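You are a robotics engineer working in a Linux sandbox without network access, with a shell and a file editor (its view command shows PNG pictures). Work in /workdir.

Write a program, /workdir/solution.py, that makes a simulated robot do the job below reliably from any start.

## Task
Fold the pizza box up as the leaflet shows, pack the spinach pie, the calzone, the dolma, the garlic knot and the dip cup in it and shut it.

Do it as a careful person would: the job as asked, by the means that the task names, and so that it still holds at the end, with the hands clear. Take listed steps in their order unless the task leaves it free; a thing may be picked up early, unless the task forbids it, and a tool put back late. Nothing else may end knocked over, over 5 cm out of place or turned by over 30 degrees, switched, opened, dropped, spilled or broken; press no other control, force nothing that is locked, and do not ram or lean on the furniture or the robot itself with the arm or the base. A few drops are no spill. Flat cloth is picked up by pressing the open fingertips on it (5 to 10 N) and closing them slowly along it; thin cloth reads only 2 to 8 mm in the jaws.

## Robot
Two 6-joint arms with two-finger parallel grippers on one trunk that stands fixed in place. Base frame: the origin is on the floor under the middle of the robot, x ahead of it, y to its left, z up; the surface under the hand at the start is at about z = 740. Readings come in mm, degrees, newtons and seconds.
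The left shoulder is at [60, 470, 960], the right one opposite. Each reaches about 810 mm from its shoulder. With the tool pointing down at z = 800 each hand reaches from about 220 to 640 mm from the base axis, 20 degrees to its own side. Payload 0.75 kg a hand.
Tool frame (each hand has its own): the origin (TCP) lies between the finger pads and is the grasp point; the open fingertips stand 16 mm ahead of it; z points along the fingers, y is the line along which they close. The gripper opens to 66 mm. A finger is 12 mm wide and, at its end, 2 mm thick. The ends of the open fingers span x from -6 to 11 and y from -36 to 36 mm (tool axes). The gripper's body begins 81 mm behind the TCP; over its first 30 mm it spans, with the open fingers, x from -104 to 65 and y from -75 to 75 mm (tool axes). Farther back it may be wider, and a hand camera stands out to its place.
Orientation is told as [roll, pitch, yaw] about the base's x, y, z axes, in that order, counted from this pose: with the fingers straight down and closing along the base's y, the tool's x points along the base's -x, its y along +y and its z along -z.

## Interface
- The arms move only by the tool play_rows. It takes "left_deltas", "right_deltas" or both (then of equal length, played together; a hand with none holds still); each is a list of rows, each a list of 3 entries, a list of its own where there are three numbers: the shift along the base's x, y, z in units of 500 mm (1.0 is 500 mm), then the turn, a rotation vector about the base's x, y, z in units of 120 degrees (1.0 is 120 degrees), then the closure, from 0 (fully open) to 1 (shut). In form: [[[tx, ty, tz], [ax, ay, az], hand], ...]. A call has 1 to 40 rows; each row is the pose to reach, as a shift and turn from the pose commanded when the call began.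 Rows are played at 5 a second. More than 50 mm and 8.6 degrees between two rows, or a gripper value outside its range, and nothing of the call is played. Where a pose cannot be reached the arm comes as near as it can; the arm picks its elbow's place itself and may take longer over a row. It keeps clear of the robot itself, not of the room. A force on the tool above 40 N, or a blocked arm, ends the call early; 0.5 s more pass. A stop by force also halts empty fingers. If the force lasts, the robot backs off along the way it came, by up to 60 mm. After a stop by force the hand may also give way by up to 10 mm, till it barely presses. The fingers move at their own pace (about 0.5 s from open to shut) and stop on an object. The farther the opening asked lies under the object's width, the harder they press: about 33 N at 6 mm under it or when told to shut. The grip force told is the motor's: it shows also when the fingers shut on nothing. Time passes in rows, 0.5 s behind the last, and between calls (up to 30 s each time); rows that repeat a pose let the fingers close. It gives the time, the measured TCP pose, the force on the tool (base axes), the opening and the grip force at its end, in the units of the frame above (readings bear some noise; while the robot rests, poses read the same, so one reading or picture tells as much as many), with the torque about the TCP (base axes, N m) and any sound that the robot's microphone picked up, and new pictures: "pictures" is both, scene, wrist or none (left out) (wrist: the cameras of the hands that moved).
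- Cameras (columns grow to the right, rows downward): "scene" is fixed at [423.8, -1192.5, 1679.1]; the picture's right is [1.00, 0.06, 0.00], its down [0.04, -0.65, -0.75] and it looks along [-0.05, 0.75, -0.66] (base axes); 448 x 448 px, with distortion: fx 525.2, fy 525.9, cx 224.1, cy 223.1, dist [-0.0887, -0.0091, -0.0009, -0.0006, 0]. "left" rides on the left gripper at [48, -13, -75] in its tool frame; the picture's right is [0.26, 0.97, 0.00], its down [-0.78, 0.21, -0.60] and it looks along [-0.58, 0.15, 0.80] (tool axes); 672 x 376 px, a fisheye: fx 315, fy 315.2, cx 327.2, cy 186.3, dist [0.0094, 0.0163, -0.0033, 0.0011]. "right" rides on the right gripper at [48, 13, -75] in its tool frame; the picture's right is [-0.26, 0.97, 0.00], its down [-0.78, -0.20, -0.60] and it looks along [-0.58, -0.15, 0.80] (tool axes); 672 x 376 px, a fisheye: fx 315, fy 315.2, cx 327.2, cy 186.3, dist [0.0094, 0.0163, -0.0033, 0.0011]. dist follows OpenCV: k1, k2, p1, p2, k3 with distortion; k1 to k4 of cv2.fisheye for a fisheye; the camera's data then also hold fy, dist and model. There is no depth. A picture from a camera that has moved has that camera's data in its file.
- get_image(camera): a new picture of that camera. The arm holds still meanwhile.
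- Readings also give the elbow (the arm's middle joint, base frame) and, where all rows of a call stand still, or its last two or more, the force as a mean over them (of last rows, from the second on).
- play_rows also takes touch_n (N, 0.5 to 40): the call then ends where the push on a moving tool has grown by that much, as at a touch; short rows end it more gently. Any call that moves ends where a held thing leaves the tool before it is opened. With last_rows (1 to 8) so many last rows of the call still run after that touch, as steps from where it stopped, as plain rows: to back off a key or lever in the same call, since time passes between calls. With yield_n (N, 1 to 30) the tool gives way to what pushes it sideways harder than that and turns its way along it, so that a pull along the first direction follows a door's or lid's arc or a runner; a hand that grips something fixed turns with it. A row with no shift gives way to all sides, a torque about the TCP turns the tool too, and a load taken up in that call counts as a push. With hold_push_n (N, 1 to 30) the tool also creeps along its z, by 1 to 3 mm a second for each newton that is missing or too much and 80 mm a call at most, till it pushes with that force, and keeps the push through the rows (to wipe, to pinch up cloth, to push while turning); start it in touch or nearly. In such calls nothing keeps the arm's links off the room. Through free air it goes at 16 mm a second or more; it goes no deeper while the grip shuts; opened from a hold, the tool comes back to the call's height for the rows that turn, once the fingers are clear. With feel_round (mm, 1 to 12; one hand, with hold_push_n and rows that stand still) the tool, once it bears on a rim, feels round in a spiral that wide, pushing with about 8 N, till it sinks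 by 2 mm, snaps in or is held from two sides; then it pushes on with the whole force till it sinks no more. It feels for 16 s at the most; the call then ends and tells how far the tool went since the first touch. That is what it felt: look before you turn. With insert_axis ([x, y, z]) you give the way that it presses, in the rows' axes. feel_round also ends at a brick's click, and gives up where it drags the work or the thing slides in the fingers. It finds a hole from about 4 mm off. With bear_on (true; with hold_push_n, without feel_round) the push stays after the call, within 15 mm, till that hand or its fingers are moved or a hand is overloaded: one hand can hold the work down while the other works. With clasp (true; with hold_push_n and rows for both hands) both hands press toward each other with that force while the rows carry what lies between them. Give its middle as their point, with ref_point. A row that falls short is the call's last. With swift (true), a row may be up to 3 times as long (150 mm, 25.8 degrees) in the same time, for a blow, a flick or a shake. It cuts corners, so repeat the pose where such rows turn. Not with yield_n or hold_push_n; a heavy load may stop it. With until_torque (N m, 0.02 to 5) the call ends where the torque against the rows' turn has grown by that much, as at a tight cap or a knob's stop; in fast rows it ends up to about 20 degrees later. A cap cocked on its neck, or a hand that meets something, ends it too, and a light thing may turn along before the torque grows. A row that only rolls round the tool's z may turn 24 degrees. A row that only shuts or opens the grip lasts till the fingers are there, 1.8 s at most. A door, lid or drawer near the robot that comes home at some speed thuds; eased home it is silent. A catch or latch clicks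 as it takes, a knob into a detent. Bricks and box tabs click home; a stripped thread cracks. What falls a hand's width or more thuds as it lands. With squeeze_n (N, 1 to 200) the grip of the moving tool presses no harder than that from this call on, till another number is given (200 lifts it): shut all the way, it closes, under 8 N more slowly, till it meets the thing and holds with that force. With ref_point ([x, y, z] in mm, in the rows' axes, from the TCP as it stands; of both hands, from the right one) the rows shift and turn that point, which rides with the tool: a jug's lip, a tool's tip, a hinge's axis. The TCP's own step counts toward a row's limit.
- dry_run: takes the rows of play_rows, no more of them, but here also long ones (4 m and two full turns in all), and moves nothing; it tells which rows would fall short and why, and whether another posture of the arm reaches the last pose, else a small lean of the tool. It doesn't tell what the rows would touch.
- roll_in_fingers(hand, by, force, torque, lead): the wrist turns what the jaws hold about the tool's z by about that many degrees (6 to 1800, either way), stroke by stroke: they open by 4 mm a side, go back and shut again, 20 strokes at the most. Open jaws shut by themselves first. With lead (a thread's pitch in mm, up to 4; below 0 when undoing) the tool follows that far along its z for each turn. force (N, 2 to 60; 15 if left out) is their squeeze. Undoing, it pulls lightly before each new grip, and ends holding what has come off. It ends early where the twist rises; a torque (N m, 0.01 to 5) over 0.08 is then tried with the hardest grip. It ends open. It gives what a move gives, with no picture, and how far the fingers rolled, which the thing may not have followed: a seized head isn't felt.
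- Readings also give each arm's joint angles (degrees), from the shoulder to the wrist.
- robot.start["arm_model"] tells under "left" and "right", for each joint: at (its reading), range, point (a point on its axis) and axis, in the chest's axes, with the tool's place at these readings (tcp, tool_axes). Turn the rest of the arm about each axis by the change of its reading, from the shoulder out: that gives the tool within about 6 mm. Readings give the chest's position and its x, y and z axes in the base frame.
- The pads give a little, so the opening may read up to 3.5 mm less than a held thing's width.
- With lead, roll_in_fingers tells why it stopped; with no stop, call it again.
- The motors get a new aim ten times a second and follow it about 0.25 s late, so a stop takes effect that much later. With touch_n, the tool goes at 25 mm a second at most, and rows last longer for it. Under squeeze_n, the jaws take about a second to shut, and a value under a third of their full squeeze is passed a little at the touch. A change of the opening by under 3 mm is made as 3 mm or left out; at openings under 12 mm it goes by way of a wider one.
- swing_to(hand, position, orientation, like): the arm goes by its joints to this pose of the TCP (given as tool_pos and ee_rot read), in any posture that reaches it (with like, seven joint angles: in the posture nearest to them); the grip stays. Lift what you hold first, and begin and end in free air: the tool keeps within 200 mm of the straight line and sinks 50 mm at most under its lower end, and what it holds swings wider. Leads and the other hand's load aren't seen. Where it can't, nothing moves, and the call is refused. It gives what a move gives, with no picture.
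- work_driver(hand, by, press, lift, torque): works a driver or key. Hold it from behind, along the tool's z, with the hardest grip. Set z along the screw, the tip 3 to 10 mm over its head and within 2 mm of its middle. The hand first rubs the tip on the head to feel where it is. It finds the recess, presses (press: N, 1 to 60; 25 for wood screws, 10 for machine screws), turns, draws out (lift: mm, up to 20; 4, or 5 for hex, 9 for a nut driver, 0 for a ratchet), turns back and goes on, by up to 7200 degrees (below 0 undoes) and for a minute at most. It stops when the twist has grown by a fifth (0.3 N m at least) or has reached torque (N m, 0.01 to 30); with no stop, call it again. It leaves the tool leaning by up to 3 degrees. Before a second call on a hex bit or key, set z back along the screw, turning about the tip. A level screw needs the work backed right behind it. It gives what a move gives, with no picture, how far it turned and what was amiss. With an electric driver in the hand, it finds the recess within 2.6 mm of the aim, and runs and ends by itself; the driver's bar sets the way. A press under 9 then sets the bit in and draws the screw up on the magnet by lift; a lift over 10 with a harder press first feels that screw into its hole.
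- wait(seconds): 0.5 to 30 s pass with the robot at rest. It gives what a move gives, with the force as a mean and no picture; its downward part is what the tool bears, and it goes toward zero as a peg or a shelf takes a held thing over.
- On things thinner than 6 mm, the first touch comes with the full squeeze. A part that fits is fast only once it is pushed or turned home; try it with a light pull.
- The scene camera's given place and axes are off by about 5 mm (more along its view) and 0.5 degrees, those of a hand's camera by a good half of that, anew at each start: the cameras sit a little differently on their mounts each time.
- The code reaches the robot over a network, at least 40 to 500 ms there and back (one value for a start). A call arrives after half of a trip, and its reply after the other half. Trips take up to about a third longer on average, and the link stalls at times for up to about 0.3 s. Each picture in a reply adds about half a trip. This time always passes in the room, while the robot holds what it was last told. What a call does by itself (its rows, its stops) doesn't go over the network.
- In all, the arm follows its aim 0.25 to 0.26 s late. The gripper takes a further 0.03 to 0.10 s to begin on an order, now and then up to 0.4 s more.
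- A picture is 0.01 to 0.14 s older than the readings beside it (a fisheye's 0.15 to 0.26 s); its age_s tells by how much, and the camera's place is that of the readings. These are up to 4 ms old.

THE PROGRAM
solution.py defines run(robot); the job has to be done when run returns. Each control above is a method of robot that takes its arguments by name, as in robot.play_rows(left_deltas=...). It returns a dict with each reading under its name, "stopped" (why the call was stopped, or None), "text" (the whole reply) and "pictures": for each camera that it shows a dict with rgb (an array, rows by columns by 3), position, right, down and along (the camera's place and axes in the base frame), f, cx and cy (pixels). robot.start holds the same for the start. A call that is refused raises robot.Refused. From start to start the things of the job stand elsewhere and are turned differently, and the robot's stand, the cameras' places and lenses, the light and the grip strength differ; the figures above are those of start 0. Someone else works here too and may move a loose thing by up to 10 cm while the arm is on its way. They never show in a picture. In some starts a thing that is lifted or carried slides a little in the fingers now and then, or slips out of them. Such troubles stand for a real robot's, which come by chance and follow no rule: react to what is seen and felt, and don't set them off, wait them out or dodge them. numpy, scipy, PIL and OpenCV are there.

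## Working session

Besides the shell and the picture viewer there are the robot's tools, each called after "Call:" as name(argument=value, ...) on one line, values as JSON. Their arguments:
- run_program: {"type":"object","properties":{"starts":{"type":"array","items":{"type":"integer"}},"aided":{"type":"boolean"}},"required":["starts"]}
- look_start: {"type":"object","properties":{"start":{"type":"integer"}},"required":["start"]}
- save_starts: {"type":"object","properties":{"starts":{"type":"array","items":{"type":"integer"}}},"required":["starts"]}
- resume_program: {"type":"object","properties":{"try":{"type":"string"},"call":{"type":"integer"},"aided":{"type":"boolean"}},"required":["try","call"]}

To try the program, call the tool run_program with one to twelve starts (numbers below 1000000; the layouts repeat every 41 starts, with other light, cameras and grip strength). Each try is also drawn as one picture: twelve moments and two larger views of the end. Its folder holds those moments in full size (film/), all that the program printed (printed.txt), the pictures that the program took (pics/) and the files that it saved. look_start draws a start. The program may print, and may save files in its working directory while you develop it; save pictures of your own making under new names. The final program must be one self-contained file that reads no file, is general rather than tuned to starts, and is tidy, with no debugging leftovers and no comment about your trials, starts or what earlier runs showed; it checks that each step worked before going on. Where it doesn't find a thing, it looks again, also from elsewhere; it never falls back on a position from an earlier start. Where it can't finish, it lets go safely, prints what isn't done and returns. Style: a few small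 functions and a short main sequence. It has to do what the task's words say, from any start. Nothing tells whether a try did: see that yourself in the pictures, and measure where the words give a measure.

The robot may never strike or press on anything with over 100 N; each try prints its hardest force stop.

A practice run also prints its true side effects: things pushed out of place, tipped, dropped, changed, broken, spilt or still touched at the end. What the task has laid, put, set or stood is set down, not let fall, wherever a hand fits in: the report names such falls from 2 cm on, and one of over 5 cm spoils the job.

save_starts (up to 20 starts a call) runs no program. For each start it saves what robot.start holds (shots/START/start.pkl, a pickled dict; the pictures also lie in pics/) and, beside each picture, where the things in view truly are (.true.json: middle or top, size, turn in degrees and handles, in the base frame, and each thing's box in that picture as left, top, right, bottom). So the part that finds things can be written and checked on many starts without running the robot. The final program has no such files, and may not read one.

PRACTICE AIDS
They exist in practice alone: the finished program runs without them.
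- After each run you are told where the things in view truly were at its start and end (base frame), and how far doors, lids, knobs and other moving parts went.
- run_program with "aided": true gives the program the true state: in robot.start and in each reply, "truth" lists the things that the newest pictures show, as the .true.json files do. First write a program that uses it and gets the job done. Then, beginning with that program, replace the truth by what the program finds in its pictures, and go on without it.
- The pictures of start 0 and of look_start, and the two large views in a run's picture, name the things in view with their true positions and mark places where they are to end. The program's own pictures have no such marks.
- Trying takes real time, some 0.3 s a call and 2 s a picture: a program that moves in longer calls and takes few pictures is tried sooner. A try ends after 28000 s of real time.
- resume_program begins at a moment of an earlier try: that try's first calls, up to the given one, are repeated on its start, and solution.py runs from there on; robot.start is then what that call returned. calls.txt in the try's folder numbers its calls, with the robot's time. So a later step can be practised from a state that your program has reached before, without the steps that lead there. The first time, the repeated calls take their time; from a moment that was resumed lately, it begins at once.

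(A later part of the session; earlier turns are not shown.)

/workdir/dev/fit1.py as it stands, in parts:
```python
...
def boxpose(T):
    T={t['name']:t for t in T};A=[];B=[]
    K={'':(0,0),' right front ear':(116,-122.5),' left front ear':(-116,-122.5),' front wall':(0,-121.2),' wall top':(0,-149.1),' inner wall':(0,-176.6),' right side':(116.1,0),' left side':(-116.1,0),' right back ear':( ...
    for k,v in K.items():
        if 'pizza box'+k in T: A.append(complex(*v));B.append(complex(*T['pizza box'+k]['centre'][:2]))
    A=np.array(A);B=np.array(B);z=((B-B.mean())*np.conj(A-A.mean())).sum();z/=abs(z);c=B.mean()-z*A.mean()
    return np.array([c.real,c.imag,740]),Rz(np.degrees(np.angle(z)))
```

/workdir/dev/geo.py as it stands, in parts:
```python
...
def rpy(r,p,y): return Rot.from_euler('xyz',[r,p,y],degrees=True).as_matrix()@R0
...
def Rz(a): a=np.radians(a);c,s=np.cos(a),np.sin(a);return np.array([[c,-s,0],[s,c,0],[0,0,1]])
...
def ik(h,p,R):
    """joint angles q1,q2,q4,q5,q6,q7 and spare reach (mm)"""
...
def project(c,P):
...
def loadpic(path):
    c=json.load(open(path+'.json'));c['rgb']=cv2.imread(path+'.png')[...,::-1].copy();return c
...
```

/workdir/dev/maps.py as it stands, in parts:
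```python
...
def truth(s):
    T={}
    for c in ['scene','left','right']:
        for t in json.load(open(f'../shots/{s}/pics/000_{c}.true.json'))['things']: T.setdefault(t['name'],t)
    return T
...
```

View /workdir/runs/056_start0/film.png

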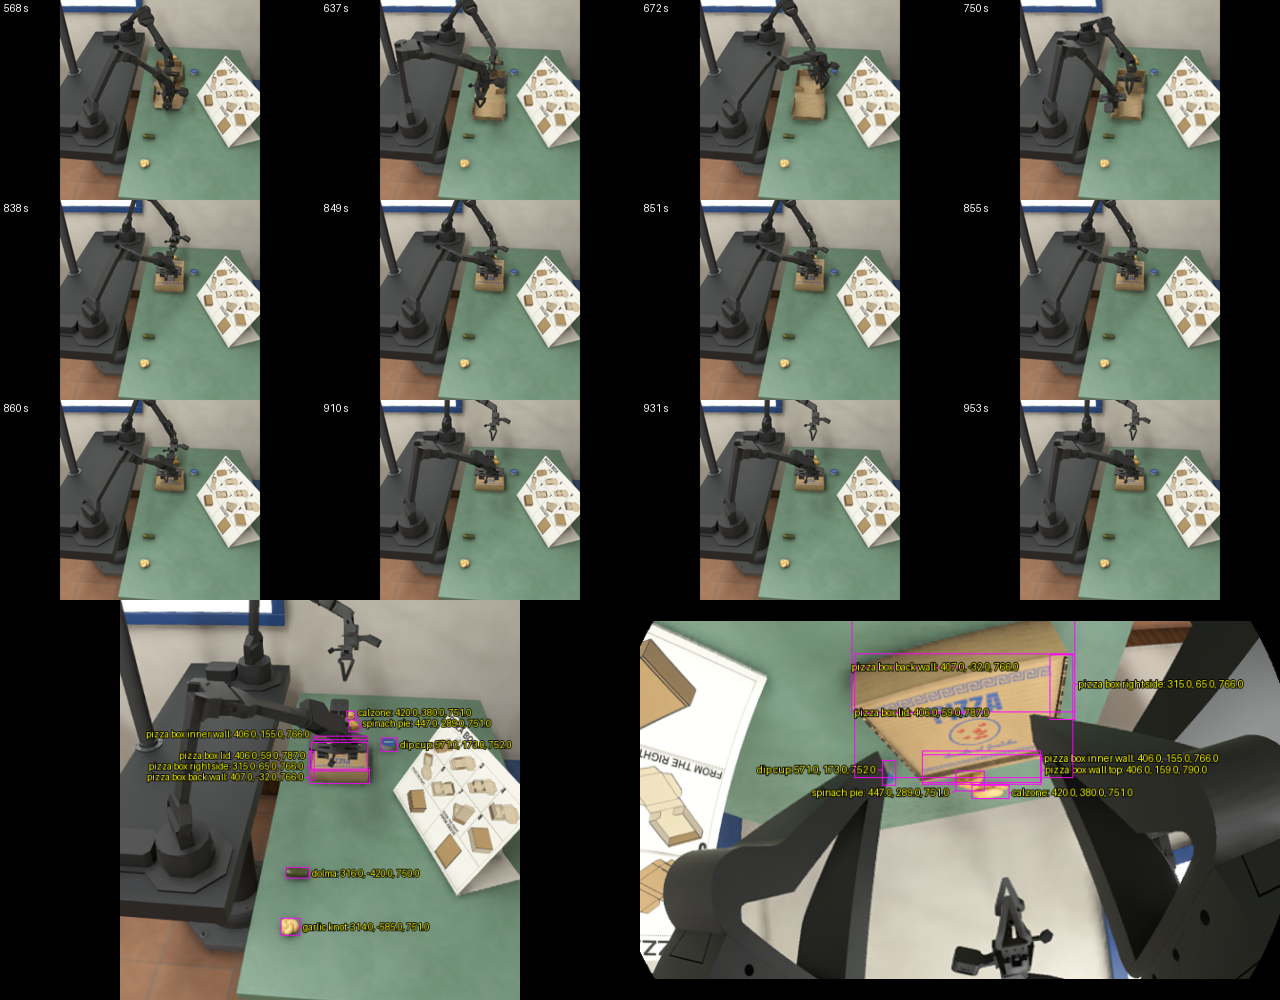

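```bash
cd /workdir; cp dev/steps.py dev/steps56.py; cp dev/m.py dev/m56.py; cat dev/fit1.py dev/t14.py; cat dev/st2.py; ls shots/0 shots/0/pics
```

```text
from geo import *
from scipy.ndimage import map_coordinates
HALF=np.array([(0,-198),(31,-198),(34,-201),(64,-201),(67,-198),(87.4,-198),(87.8,-152),(127.5,-151.6),(138.5,-136.5),(138.8,-94),(140.7,-93),(140.7,93),(138.8,94),(138.5,133.5),(127.5,148.6),(90,148.6),(99.5,156),(111.5,168.3),(120.8,183),(126.6,198),(126.5,304),(87,323.5),(84.3,328.5),(74.3,368.5),(0,368.5)],float)
def samples(H,step=5):
    P=np.vstack([H,(H*[-1,1])[::-1]]);out=[];nn=[];sid=[]
    for i,(a,b) in enumerate(zip(P[:-1],P[1:])):
        l=np.linalg.norm(b-a)
        if l<6: continue
        n=max(1,int(l/step));d=(b-a)/l
        for t in (np.arange(n)+.5)/n: out.append(a+(b-a)*t);nn.append([d[1],-d[0]]);sid.append(i if i<len(H) else len(P)-2-i)
    return np.array(out),np.array(nn),np.array(sid)
def moved(c,x,piv):
    Q=Rot.from_rotvec(x[3:],degrees=True).as_matrix();d=dict(c)
    d['position']=piv+Q@(np.asarray(c['position'])-piv)+x[:3]
    for k in('right','down','along'): d[k]=Q@np.asarray(c[k])
    return d
def fit(c,piv,Rb,cb,H=HALF,x=None,ranges=(45,35,25,15,10,6,4,3,2)):
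    f=cv2.GaussianBlur(c['rgb'].astype(np.float32),(0,0),.6);F=(f[...,0]-f[...,1])/(f[...,0]+f[...,1]+1);V=f[...,0]
    S,N,sid=samples(H);x=np.zeros(6) if x is None else x.copy()
    P=np.c_[S,np.full(len(S),3.)]@Rb.T+cb;N3=np.c_[N,np.zeros(len(S))]@Rb.T;T3=np.cross([0,0,1.],N3)
    for rg in ranges:
        d=moved(c,x,piv);uv=project(d,P);t=unit(project(d,P+T3)-uv);n=np.c_[t[:,1],-t[:,0]];sc=((project(d,P+N3)-uv)*n).sum(1);n*=np.sign(sc)[:,None]
        face=np.maximum(0,((project(d,P-[0,0,3])-uv)*n).sum(1))
        o=np.arange(-rg,rg+.1,.5)
        def at(I,e): q=uv[:,None]+(o[None,:]+np.reshape(e,(-1,1)))[...,None]*n[:,None];return map_coordinates(I,[q[...,1],q[...,0]],order=1,cval=0)
        ok=(at(F,-3)>.015)&(at(V,-3)>110)&(at(F,face+3.5)<-.03)&(at(V,face+3.5)>45)
        g=(at(V,-1)-at(V,1))*ok
        k=g.argmax(1);good=g.max(1)>15
        i=np.arange(len(k));kk=np.clip(k,1,g.shape[1]-2);a,b,e=g[i,kk-1],g[i,kk],g[i,kk+1]
        off=o[k]+np.clip(.25*(e-a)/np.maximum(2*b-a-e,1e-6),-.25,.25)
        tgt=uv+off[:,None]*n
        for it in range(3):
            res=lambda x:((project(moved(c,x,piv),P[good])-tgt[good])*n[good]).sum(1)
            r=res(x);J=np.array([(res(x+np.eye(6)[j]*.01)-r)/.01 for j in range(6)]).T
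            w=1/(1+(r/(rg/3))**2);pr=np.diag(1/np.array([10,10,10,4,4,4.])**2)*(rg/3)**2*2
            A=J.T@(J*w[:,None])+pr
            x=x-np.linalg.solve(A,J.T@(w*r)+pr@x)
    r=res(x)
    return x,good,r,A,(sid[good],-r/abs(sc[good]),abs(sc[good]),face[good])
def boxpose(T):
    T={t['name']:t for t in T};A=[];B=[]
    K={'':(0,0),' right front ear':(116,-122.5),' left front ear':(-116,-122.5),' front wall':(0,-121.2),' wall top':(0,-149.1),' inner wall':(0,-176.6),' right side':(116.1,0),' left side':(-116.1,0),' right back ear':(116,120.8),' left back ear':(-116,120.8),' back wall':(0,121.2),' lid':(0,237.3),' lid flap':(0,348.6),' left lid wing':(-106.2,240.7),' right lid wing':(106.2,240.7)}
    for k,v in K.items():
        if 'pizza box'+k in T: A.append(complex(*v));B.append(complex(*T['pizza box'+k]['centre'][:2]))
    A=np.array(A);B=np.array(B);z=((B-B.mean())*np.conj(A-A.mean())).sum();z/=abs(z);c=B.mean()-z*A.mean()
    return np.array([c.real,c.imag,740]),Rz(np.degrees(np.angle(z)))
from fit1 import *
from scipy.optimize import least_squares
import sys
def gtau(h,q):
    p,R,ax,pt=fk(h,q)
    ms=[(pt[1]+pt[2])/2,(pt[2]+pt[3])/2,pt[3]+100*R[:,2]];m=[.8,.7,.9]
    return np.array([sum(mm*np.cross((c_-pt[j])/1000,[0,0,-9.81])@ax[j] for k,(c_,mm) in enumerate(zip(ms,m)) if k>=[0,0,1,2,2,2][j]) for j in range(6)])
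def ex(v): return Rot.from_rotvec(v,degrees=True).as_matrix()
out=pickle.load(open('cal.pkl','rb'))
PR=np.array([3]*6+[7]*3+[.001,.3,.5,.5,.5,.001]+[4]*3+[.3]*3)
for (run,h),rows in out.items():
    L=pickle.load(open(f'../runs/{run}/log.pkl','rb'));D=[];TC=[]
    for i,x,n,res,A,seg in rows:
        r=L[i];c=r['pictures'][h];piv=np.array(r[h+'_tool_pos']);R=rpy(*r[h+'_ee_rot']);TC.append(toolcam(c,piv,R))
        if n<85 or np.median(abs(res))>.6: continue
        q=ik(h,piv,R)[0]
        D.append((q,gtau(h,q),piv,R,R.T@(c['position']-piv),x,np.linalg.cholesky(np.linalg.inv(np.linalg.inv(A)*.5+np.diag([.5,.5,.5,.07,.07,.07])**2)).T))
    c0=dict(TC[0],position=np.mean([c['position'] for c in TC],0))
    uv=project(c0,np.median([corners(dict(c0,rgb=c['rgb'])) for c in TC],0))
    def resid(th,raw=False):
        o=[]
        for q,t,piv,R,cp,x,W in D:
            p,Q=fk(h,q+th[:6]+th[9:15]*t)[:2]
            C=p+th[6:9]+Q@(c0['position']+th[15:18]);Q=Q@ex(th[18:]);dR=Q@R.T
            e=x-np.r_[C-dR@R@cp-piv,Rot.from_matrix(dR).as_rotvec(degrees=True)]
            o.append(e if raw else W@e)
        tip=(project(moved(c0,th[15:],c0['position']),[[7.9,33.6,16],[7.9,-33.6,16]])-uv).ravel()
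        return (np.array(o),tip) if raw else np.r_[np.ravel(o),th/PR,tip/.3]
    s=least_squares(resid,np.zeros(21),diff_step=1e-4,method='lm');e,tip=resid(s.x,True)
    print(run[4:],h,s.x.round(2).tolist(),'rms',e.std(0).round(1),tip,'chi',np.sqrt((s.fun**2).mean()).round(2))
import json,glob,pickle,numpy as np
from collections import defaultdict
A=defaultdict(lambda: defaultdict(list))
for s in range(40):
    T={}
    for c in ['scene','left','right']:
        for t in json.load(open(f'shots/{s}/pics/000_{c}.true.json'))['things']:
            T.setdefault(t['name'],t)
    b=T['pizza box']
    # yaw refine
    y=np.radians(b['yaw']); R=np.array([[np.cos(y),-np.sin(y),0],[np.sin(y),np.cos(y),0],[0,0,1]])
    c=np.array(b['centre'])
    for n,t in T.items():
        if n.startswith('pizza box '):
            for k in ['centre','pivot','top']:
                if k in t: A[n][k].append(R.T@(np.array(t[k])-c))
            if 'handles' in t: A[n]['h'].append(R.T@(np.array(t['handles'][0])-c))
            if 'axis' in t: A[n]['axis'].append(R.T@np.array(t['axis']))
            if 'shut_open' in t: A[n]['so'].append(t['shut_open'])
    if 'leaflet' in T: print(s,T['leaflet'])
for n in A:
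    print(n,len(list(A[n].values())[0]),{k:np.round(np.mean(v,0),1).tolist() for k,v in A[n].items()})
shots/0:
pics
start.pkl

shots/0/pics:
000_left.json
000_left.png
000_left.true.json
000_right.json
000_right.png
000_right.true.json
000_scene.json
000_scene.png
000_scene.true.json
```

```bash
cd /workdir; cat dev/maps.py; python - <<'E'
import json
for s in (0,5):
  for c in ['scene','left','right']:
    for t in json.load(open(f'shots/{s}/pics/000_{c}.true.json'))['things']:
        if not t['name'].startswith('pizza box ') and c=='scene': print(s,t)
E
```

```text
from geo import *
def truth(s):
    T={}
    for c in ['scene','left','right']:
        for t in json.load(open(f'../shots/{s}/pics/000_{c}.true.json'))['things']: T.setdefault(t['name'],t)
    return T
if __name__=='__main__':
  S=4.;xs=np.arange(900,50,-S);ys=np.arange(700,-700,-S)
  G=np.stack(np.broadcast_arrays(xs[:,None],ys[None,:],741.),-1)
  ims=[]
  for s in range(40):
    d=pickle.load(open(f'../shots/{s}/start.pkl','rb'));c=d['pictures']['scene']
    uv=project(c,G).astype(np.float32)
    im=cv2.remap(c['rgb'],uv[...,0],uv[...,1],cv2.INTER_LINEAR)
    px=lambda p:(int((700-p[1])/S),int((900-p[0])/S))
    for x in (200,400,600): cv2.line(im,px((x,700)),px((x,-700)),(255,0,0),1)
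    cv2.line(im,px((900,0)),px((0,0)),(255,0,0),1)
    for n,t in truth(s).items():
        if n in('pizza box','spinach pie','calzone','dolma','garlic knot','dip cup'): cv2.circle(im,px(t['centre']),2,(255,0,255),-1)
    cv2.putText(im,str(s),(3,15),0,.5,(255,255,0),2)
    ims.append(im)
  for k in range(2):
    cv2.imwrite(f'maps{k}.png',np.vstack([np.hstack(ims[k*20+i*4:k*20+i*4+4]) for i in range(5)])[...,::-1])
0 {'name': 'pizza box', 'centre': [398.0, -18.0, 741.0], 'size': [183.0, 193.0, 3.0], 'yaw': 173.0, 'tilt': 0, 'foot_top_z': [740.0, 743.0], 'box': [203, 177, 278, 226]}
0 {'name': 'spinach pie', 'centre': [447.0, 289.0, 751.0], 'size': [64.0, 46.0, 22.0], 'yaw': -113.0, 'tilt': 0, 'foot_top_z': [740.0, 762.0], 'box': [251, 134, 268, 147]}
0 {'name': 'calzone', 'centre': [420.0, 380.0, 751.0], 'size': [80.0, 41.0, 22.0], 'yaw': -29.0, 'tilt': 0, 'foot_top_z': [740.0, 762.0], 'box': [240, 122, 263, 134]}
0 {'name': 'dolma', 'centre': [316.0, -420.0, 750.0], 'size': [58.0, 24.0, 21.0], 'yaw': 179.0, 'tilt': 0, 'foot_top_z': [740.0, 761.0], 'box': [185, 299, 211, 311]}
0 {'name': 'garlic knot', 'centre': [314.0, -585.0, 751.0], 'size': [41.0, 41.0, 23.0], 'yaw': -111.0, 'tilt': 0, 'foot_top_z': [740.0, 763.0], 'box': [180, 356, 201, 375]}
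0 {'name': 'dip cup', 'centre': [571.0, 173.0, 752.0], 'size': [54.0, 54.0, 24.0], 'yaw': -172.0, 'tilt': 0, 'foot_top_z': [740.0, 764.0], 'box': [292, 154, 310, 169]}
5 {'name': 'pizza box', 'centre': [358.0, 68.0, 741.0], 'size': [183.0, 193.0, 3.0], 'yaw': 157.0, 'tilt': 0, 'foot_top_z': [740.0, 743.0], 'box': [150, 221, 221, 269]}
5 {'name': 'spinach pie', 'centre': [270.0, 420.0, 751.0], 'size': [64.0, 46.0, 22.0], 'yaw': 45.0, 'tilt': 0, 'foot_top_z': [740.0, 762.0], 'box': [118, 173, 135, 188]}
5 {'name': 'calzone', 'centre': [542.0, 301.0, 751.0], 'size': [80.0, 41.0, 22.0], 'yaw': -42.0, 'tilt': 0, 'foot_top_z': [740.0, 762.0], 'box': [206, 176, 227, 188]}
5 {'name': 'dolma', 'centre': [322.0, -383.0, 750.0], 'size': [58.0, 24.0, 21.0], 'yaw': 168.0, 'tilt': 0, 'foot_top_z': [740.0, 761.0], 'box': [227, 369, 255, 384]}
5 {'name': 'garlic knot', 'centre': [539.0, -295.0, 751.0], 'size': [41.0, 41.0, 23.0], 'yaw': -55.0, 'tilt': 0, 'foot_top_z': [740.0, 763.0], 'box': [299, 309, 318, 325]}
5 {'name': 'dip cup', 'centre': [629.0, 451.0, 752.0], 'size': [54.0, 54.0, 24.0], 'yaw': -160.0, 'tilt': 0, 'foot_top_z': [740.0, 764.0]}
```

View /workdir/dev/maps0.png

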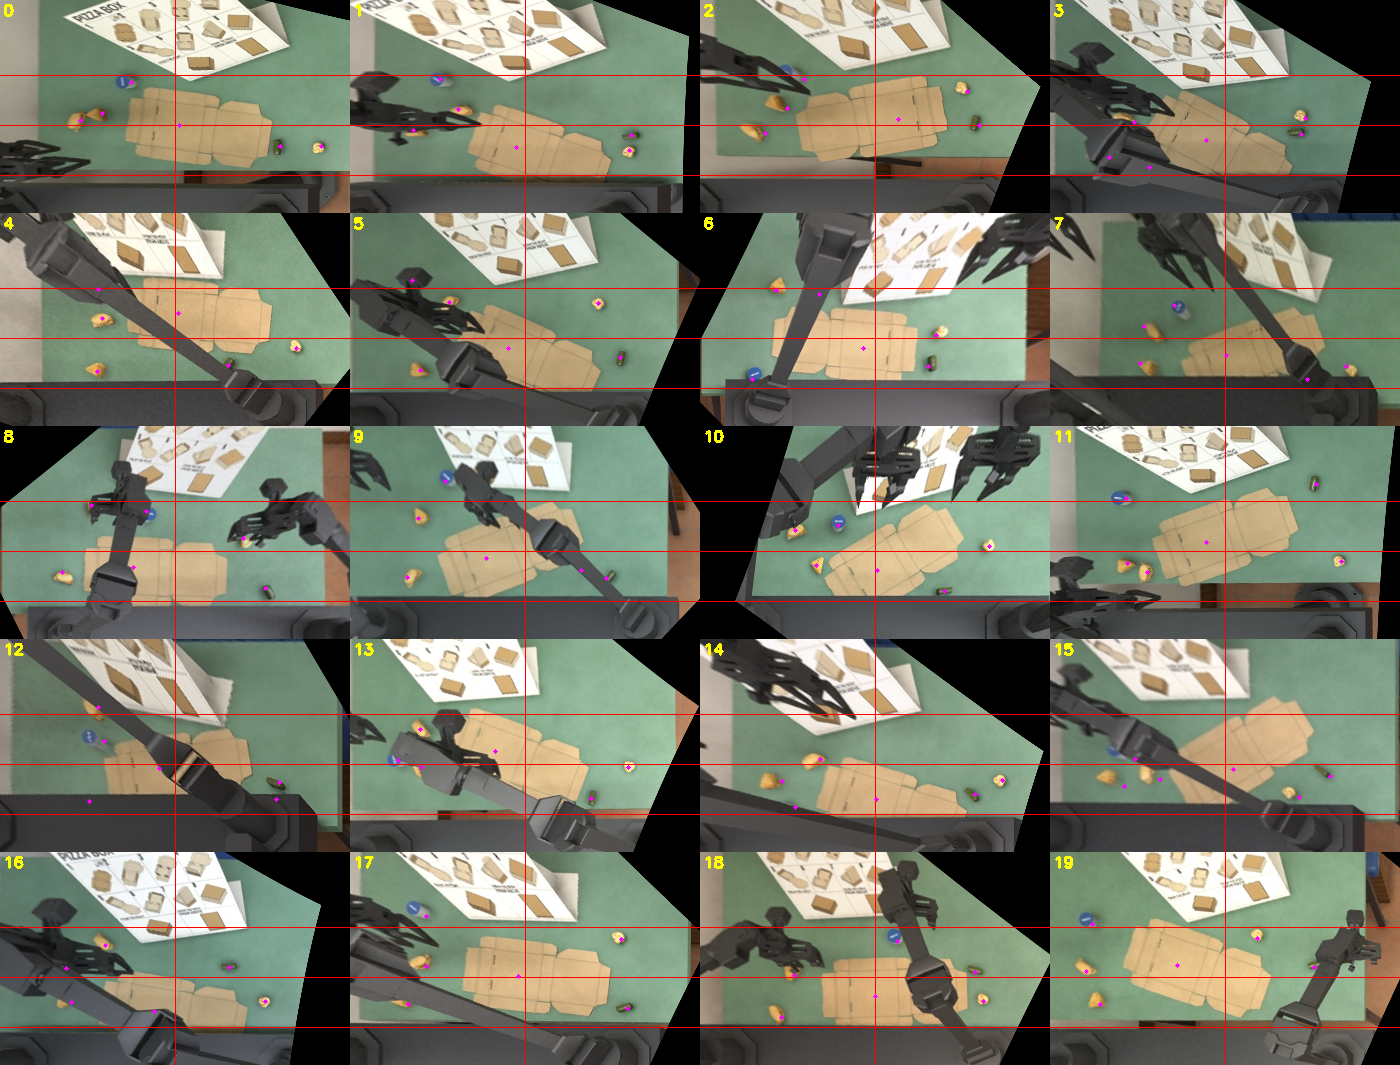

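```bash
cd /workdir/dev; python - <<'E'
import pickle
o=pickle.load(open('cal.pkl','rb'))
print([(k,len(v)) for k,v in o.items()])
E
r=$(python -c "
import pickle;print(list(pickle.load(open('cal.pkl','rb')))[0][0])"); tail -32 ../runs/$r/solution.py; cd /workdir/dev; python t14.py
```

```text
[(('010_start0', 'left'), 16), (('010_start0', 'right'), 16), (('010_start17', 'left'), 16), (('010_start17', 'right'), 16)]
                if abs(a.d[j])>.5:a.bias[int(a.d[j]>0),j]+=.8*e[j]
            a.qd=a.q.copy();s.go(h,*s.inB(*a.want))
    def look(s,*cams):
        for c in cams:
            s.last=s.r.get_image(camera=c);LOG.append(s.last)
            if 'truth' in s.last:s.angles()
    def save(s): pickle.dump(LOG,open('log.pkl','wb'));open('out.txt','w').write('\n'.join(OUT).replace('. ',' ').replace('  ',' ').replace('  ',' '))
OFF0={'left':[-1.1,0,.6,2.8,-.3,.7],'right':[2.9,-1.5,1.7,-3.5,-4.4,.7]}
B0=(np.array([398,-18,740.]),Rz(-7.4))
def run(robot):
    b=Bot(robot,OFF0,B0)
    try: main(b)
    finally: b.save()
def main(b):
    rng=np.random.default_rng(2)
    for a in b.a.values(): a.off[:]=0
    T={t['name']:t for t in b.last['truth']};c=np.array(T['pizza box']['centre'])
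    b.B=(np.array([0,0,740.]),np.eye(3))
    b.swing('left',[330,400,950],rpy(0,0,-20));b.swing('right',[330,-400,950],rpy(0,0,20))
    for h,s in(('left',1),('right',-1)):
        n=0;P=[]
        while n<16:
            p=np.array([rng.uniform(270,500),c[1]-80+s*rng.uniform(-40,220),rng.uniform(50,130)])
            R=hand(-s*rng.uniform(-60,170),rng.normal(-5,20),s*rng.normal(15,20))
            q,sp=ik(h,p+[0,0,740]-R@TIP,R)
            d=R@[-.58,.15*s,.8];hit=p+R@[48,0,-91];hit=hit-d*hit[2]/d[2]
            if sp<20 or q[4]<18 or R[2,2]>-.72 or abs(q[3])>80 or abs(q[5])>150 or d[2]>-.6 or np.linalg.norm(hit[:2]-c[:2]+[0,60])>110: continue
            n+=1;P.append((q[5],p,R))
        for _,p,R in sorted(P,key=lambda t:t[0]):
            b.go(h,p,R,hold=2,pictures='wrist')
        b.go(h,p*[1,1,0]+[0,0,200],hand(-s*80))
        b.go(h,[330,s*400,210],hand(-s*20))
start0 left [-1.02, -0.15, -0.35, 2.6, -0.11, 0.92, 1.88, -0.94, 0.87, 0.0, -0.04, 0.4, -0.08, -0.31, 0.0, -1.54, 1.16, 4.27, -0.08, -0.03, 0.05] rms [1.  1.4 1.  0.2 0.3 0.2] [-0.17  0.06 -0.21 -0.02] chi 1.23
start0 right [1.32, -1.59, 0.84, -3.95, -3.91, -0.53, -11.96, 6.64, -4.04, 0.0, 0.13, -0.05, 0.22, -0.02, 0.0, -0.63, -1.9, -0.81, 0.09, -0.19, -0.05] rms [0.9 2.3 0.5 0.2 0.2 0.2] [-0.36  0.29  0.06  0.18] chi 1.42
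start17 left [-1.44, -0.81, -0.13, 4.23, 0.19, -1.46, 2.27, -1.42, -3.15, 0.0, -0.0, 0.29, 0.3, -0.08, 0.0, 0.62, -2.96, 0.02, -0.03, 0.09, -0.27] rms [1.1 0.9 1.3 0.1 0.4 0.2] [-0.07 -0.17 -0.15 -0.01] chi 1.22
start17 right [-0.21, 0.7, -0.99, 0.48, 0.06, -1.41, -2.11, -0.75, 0.58, 0.0, -0.03, 0.12, -0.1, 0.09, 0.0, -1.56, 2.53, 0.61, -0.14, 0.03, 0.15] rms [1.3 1.2 0.6 0.1 0.2 0.2] [-0.45  0.3   0.11 -0.02] chi 1.45
```

```bash
cd /workdir/dev; cat > t20.py <<'E'
from fit1 import *
from maps import truth
rows=[]
for s in range(40):
    d=pickle.load(open(f'../shots/{s}/start.pkl','rb'));T=truth(s);cb,Rb=boxpose(list(T.values()))
    for k,c in d['pictures'].items():
        g=np.stack(np.meshgrid(np.arange(-80,81,10.),np.arange(-150,300,10.),[3.]),-1).reshape(-1,3)
        uv=project(c,g@Rb.T+cb).round().astype(int);H,W=c['rgb'].shape[:2]
        uv=uv[(uv>=0).all(1)&(uv[:,0]<W)&(uv[:,1]<H)]
        im=c['rgb'].astype(float);px=im[uv[:,1],uv[:,0]];px=px[(px[:,0]>px[:,1]*1.05)&(px[:,0]>90)]
        t=im.reshape(-1,3);t=t[(t[:,1]>t[:,0]*1.08)&(t[:,1]>t[:,2]*1.03)&(t[:,1]>70)]
        if len(px)>50 and len(t)>1000:
            a=np.median(px,0);b=np.median(t,0);rows.append([k=='scene',*a,*b,np.log(a[0]/a[1]),np.log(a[2]/a[1]),np.log(b[0]/b[1]),np.log(b[2]/b[1]),np.log(t[:,0]/t[:,1]).std()])
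rows=np.array(rows)
for k in(1,0):
    r=rows[rows[:,0]==k];print(len(r));print(r.min(0)[1:]);print(np.median(r,0)[1:]);print(r.max(0)[1:])
print({tuple(truth(s)['pizza box']['foot_top_z']) for s in range(40)},{tuple(truth(s)[n]['size']) for s in range(40) for n in truth(s) if not n.startswith('pizza box ')})
print(list(d.keys()),d['pictures']['left'].keys())
for n in('spinach pie','calzone','dolma','garlic knot','dip cup'):
    P=np.array([truth(s)[n]['centre'][:2] for s in range(40) if n in truth(s)]);print(n,len(P),P.min(0),P.max(0))
E
python t20.py
```

```text
40
[163.   141.    98.    89.   114.    95.     0.11  -0.37  -0.27  -0.27   0.02]
[208.5  177.   129.5  125.   155.   132.     0.16  -0.31  -0.22  -0.19   0.02]
[254.   223.   163.   182.   215.   169.     0.26  -0.24  -0.12  -0.12   0.03]
74
[177.   150.   106.    87.   109.    88.     0.06  -0.39  -0.28  -0.28   0.01]
[217.5  184.5  136.   129.   157.   128.     0.16  -0.3   -0.2   -0.19   0.02]
[255.   235.   181.   189.   229.   198.     0.22  -0.22  -0.14  -0.11   0.04]
{(740.0, 743.0)} {(183.0, 193.0, 3.0), (420.0, 193.0, 265.0), (58.0, 24.0, 21.0), (64.0, 46.0, 22.0), (80.0, 41.0, 22.0), (54.0, 54.0, 24.0), (41.0, 41.0, 23.0)}
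['stopped', 'text', 'time', 'left_tool_pos', 'left_ee_rot', 'left_wrist_force', 'left_wrist_torque', 'left_width', 'left_gripper_force', 'left_joint angles', 'left_elbow', 'right_tool_pos', 'right_ee_rot', 'right_wrist_force', 'right_wrist_torque', 'right_width', 'right_gripper_force', 'right_joint angles', 'right_elbow', 'chest position', 'chest axes', 'pictures', 'arm_model'] dict_keys(['position', 'right', 'down', 'along', 'f', 'cx', 'cy', 'fy', 'dist', 'model', 'age_s', 'rgb'])
spinach pie 40 [237. 204.] [604. 499.]
calzone 40 [240.  81.] [627. 555.]
dolma 40 [ 228. -543.] [665. -67.]
garlic knot 40 [ 229. -585.] [ 599. -111.]
dip cup 40 [227. -91.] [679. 531.]
```

```bash
cd /workdir/dev; cat > t21.py <<'E'
from geo import *
from maps import truth
for s in range(40):
    T=truth(s);d=pickle.load(open(f'../shots/{s}/start.pkl','rb'))
    sh=[np.array(d['arm_model'][h]['joints'][1]['point'] if 'joints' in d['arm_model'][h] else 0)+d['chest position'] for h in('left','right')] if s<0 else ''
    e=[np.abs(ik(h,d[h+'_tool_pos'],rpy(*d[h+'_ee_rot']))[0]-np.delete(d[h+'_joint angles'],2)).max().round(1) for h in('left','right')]
    if 'leaflet' not in T: print(s,'-',e,end=' | ');continue
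    t=T['leaflet'];c=np.array(t['centre'][:2]);R=Rz(t['yaw'])[:2,:2]
    P=np.array([[a*210,b*96.5] for a in(-1,1) for b in(-1,1)])@R.T+c;P=P[np.argsort(P[:,0])[:2]]
    print(s,P.round().astype(int).tolist(),max(e),end=' | ')
print(d['arm_model']['left'],d['chest position'])
E
python t21.py
```

```text
0 - [np.float64(0.1), np.float64(0.1)] | 1 - [np.float64(0.0), np.float64(0.1)] | 2 - [np.float64(0.1), np.float64(0.1)] | 3 - [np.float64(0.1), np.float64(0.1)] | 4 - [np.float64(0.2), np.float64(0.1)] | 5 - [np.float64(0.1), np.float64(0.1)] | 6 - [np.float64(0.1), np.float64(0.1)] | 7 - [np.float64(0.1), np.float64(0.1)] | 8 - [np.float64(0.1), np.float64(0.1)] | 9 - [np.float64(0.1), np.float64(0.1)] | 10 - [np.float64(0.1), np.float64(0.1)] | 11 - [np.float64(0.1), np.float64(0.1)] | 12 - [np.float64(0.1), np.float64(0.1)] | 13 - [np.float64(0.1), np.float64(0.1)] | 14 - [np.float64(0.0), np.float64(0.1)] | 15 - [np.float64(0.1), np.float64(0.1)] | 16 [[528, 127], [594, -288]] 0.1 | 17 - [np.float64(0.1), np.float64(0.2)] | 18 - [np.float64(0.2), np.float64(0.1)] | 19 - [np.float64(0.0), np.float64(0.1)] | 20 - [np.float64(0.0), np.float64(0.1)] | 21 - [np.float64(0.1), np.float64(0.1)] | 22 - [np.float64(0.1), np.float64(0.1)] | 23 - [np.float64(0.1), np.float64(0.1)] | 24 - [np.float64(0.1), np.float64(0.1)] | 25 - [np.float64(0.1), np.float64(0.1)] | 26 - [np.float64(0.1), np.float64(0.0)] | 27 - [np.float64(0.1), np.float64(0.1)] | 28 - [np.float64(0.1), np.float64(0.1)] | 29 - [np.float64(0.1), np.float64(0.1)] | 30 - [np.float64(0.1), np.float64(0.1)] | 31 - [np.float64(0.1), np.float64(0.2)] | 32 - [np.float64(0.1), np.float64(0.1)] | 33 - [np.float64(0.1), np.float64(0.1)] | 34 - [np.float64(0.1), np.float64(0.1)] | 35 - [np.float64(0.1), np.float64(0.1)] |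 36 - [np.float64(0.1), np.float64(0.3)] | 37 - [np.float64(0.1), np.float64(0.1)] | 38 - [np.float64(0.1), np.float64(0.2)] | 39 - [np.float64(0.1), np.float64(0.1)] | {'at': [25.31, 12.42, 0.0, 82.04, 0.07, 86.44, 25.13], 'range': [[-175.0, 175.0], [-104.0, 70.0], [0.0, 0.0], [2.0, 178.0], [-175.0, 175.0], [-105.0, 126.0], [-175.0, 175.0]], 'point': [[60.0, 470.0, -48.0], [60.0, 470.0, 0.0], [60.0, 470.0, 0.0], [170.9, 417.6, 280.2], [351.2, 332.3, 264.6], [441.3, 289.7, 256.9], [439.7, 290.3, 152.1]], 'axis': [[0.0, 0.0, -1.0], [0.4275, 0.904, 0.0], [0.0, 0.0, 0.0], [0.4275, 0.904, 0.0], [-0.9013, 0.4262, 0.0777], [0.4274, 0.9041, -0.0013], [0.0147, -0.0056, 0.9999]], 'slides': [False, False, False, False, False, False, False], 'tcp': [438.4, 290.8, 57.1], 'tool_axes': [[-0.9999, 0.0022, 0.014], [0.0023, 1.0, 0.0055], [-0.0139, 0.0055, -0.9999]]} [0.2, -0.1, 960.1]
```

```bash
cd /workdir/dev; cat > t22.py <<'E'
from geo import *
import collections
crops=collections.defaultdict(list);st=collections.defaultdict(list)
for s in range(40):
    for k in('left','right'):
        c=loadpic(f'../shots/{s}/pics/000_{k}');c['rgb']=pickle.load(open(f'../shots/{s}/start.pkl','rb'))['pictures'][k]['rgb'];im=cv2.GaussianBlur(c['rgb'].astype('f4'),(0,0),.8)+4
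        r=np.log(im[...,0]/im[...,1]);b=np.log(im[...,2]/im[...,1]);m=(r<-.08)&(b<-.03)&(im[...,1]>70)
        if m.sum()<2000: continue
        r-=np.median(r[m]);b-=np.median(b[m]);l=np.log(im[...,1]/np.median(im[...,1][m]))
        f=im[330:,:120].reshape(-1,3);mm=np.zeros(r.shape,bool);mm[330:,60:120]=1;st['finger'].append([np.median(x[mm]) for x in(r,b,l)])
        st['table1'].append([np.percentile(x[m],2) for x in(r,b,l)]);st['table99'].append([np.percentile(x[m],98) for x in(r,b,l)])
        for t in json.load(open(f'../shots/{s}/pics/000_{k}.true.json'))['things']:
            if 'box' not in t or t['name'].startswith('pizza box ') or t['name']=='leaflet': continue
            x0,y0,x1,y1=t['box'];cx,cy=(x0+x1)//2,(y0+y1)//2
            if min(x1-x0,y1-y0)<14 or not(35<cx<636 and 35<cy<300): continue
            crops[t['name']].append(cv2.resize(c['rgb'][cy-35:cy+35,cx-35:cx+35],(105,105)))
            w=(abs(r[y0:y1,x0:x1])>.1)|(abs(b[y0:y1,x0:x1])>.12)
            if w.sum()>30: st[t['name']].append([np.median(x[y0:y1,x0:x1][w]) for x in(r,b,l)])
for n,v in st.items(): print(n,len(v),*np.percentile(v,[10,50,90],axis=0))
cv2.imwrite('v.png',np.vstack([np.hstack((v*12)[:12]) for n,v in crops.items() if n!='pizza box'])[...,::-1])
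E
python t22.py
```

```text
finger 80 [ 0.21  0.09 -1.42] [ 0.23  0.11 -1.27] [ 0.24  0.14 -1.14]
table1 80 [-0.04 -0.05 -0.65] [-0.02 -0.03 -0.34] [-0.02 -0.02 -0.28]
table99 80 [0.05 0.03 0.11] [0.07 0.04 0.15] [0.1  0.08 0.22]
calzone 41 [ 0.31 -0.31 -0.09] [ 0.39 -0.27  0.13] [ 0.43 -0.23  0.21]
dip cup 39 [-0.23  0.38 -0.44] [-0.16  0.56 -0.36] [-0.02  0.62 -0.28]
spinach pie 31 [ 0.36 -0.45 -0.23] [ 0.44 -0.41  0.07] [ 0.47 -0.34  0.17]
dolma 30 [ 0.1  -0.33 -0.64] [ 0.13 -0.25 -0.53] [ 0.14 -0.21 -0.39]
garlic knot 30 [ 0.21 -0.25  0.06] [ 0.28 -0.21  0.12] [ 0.35 -0.14  0.19]
pizza box 7 [ 0.26 -0.12 -0.36] [ 0.33 -0.11  0.06] [ 0.34 -0.04  0.09]
```

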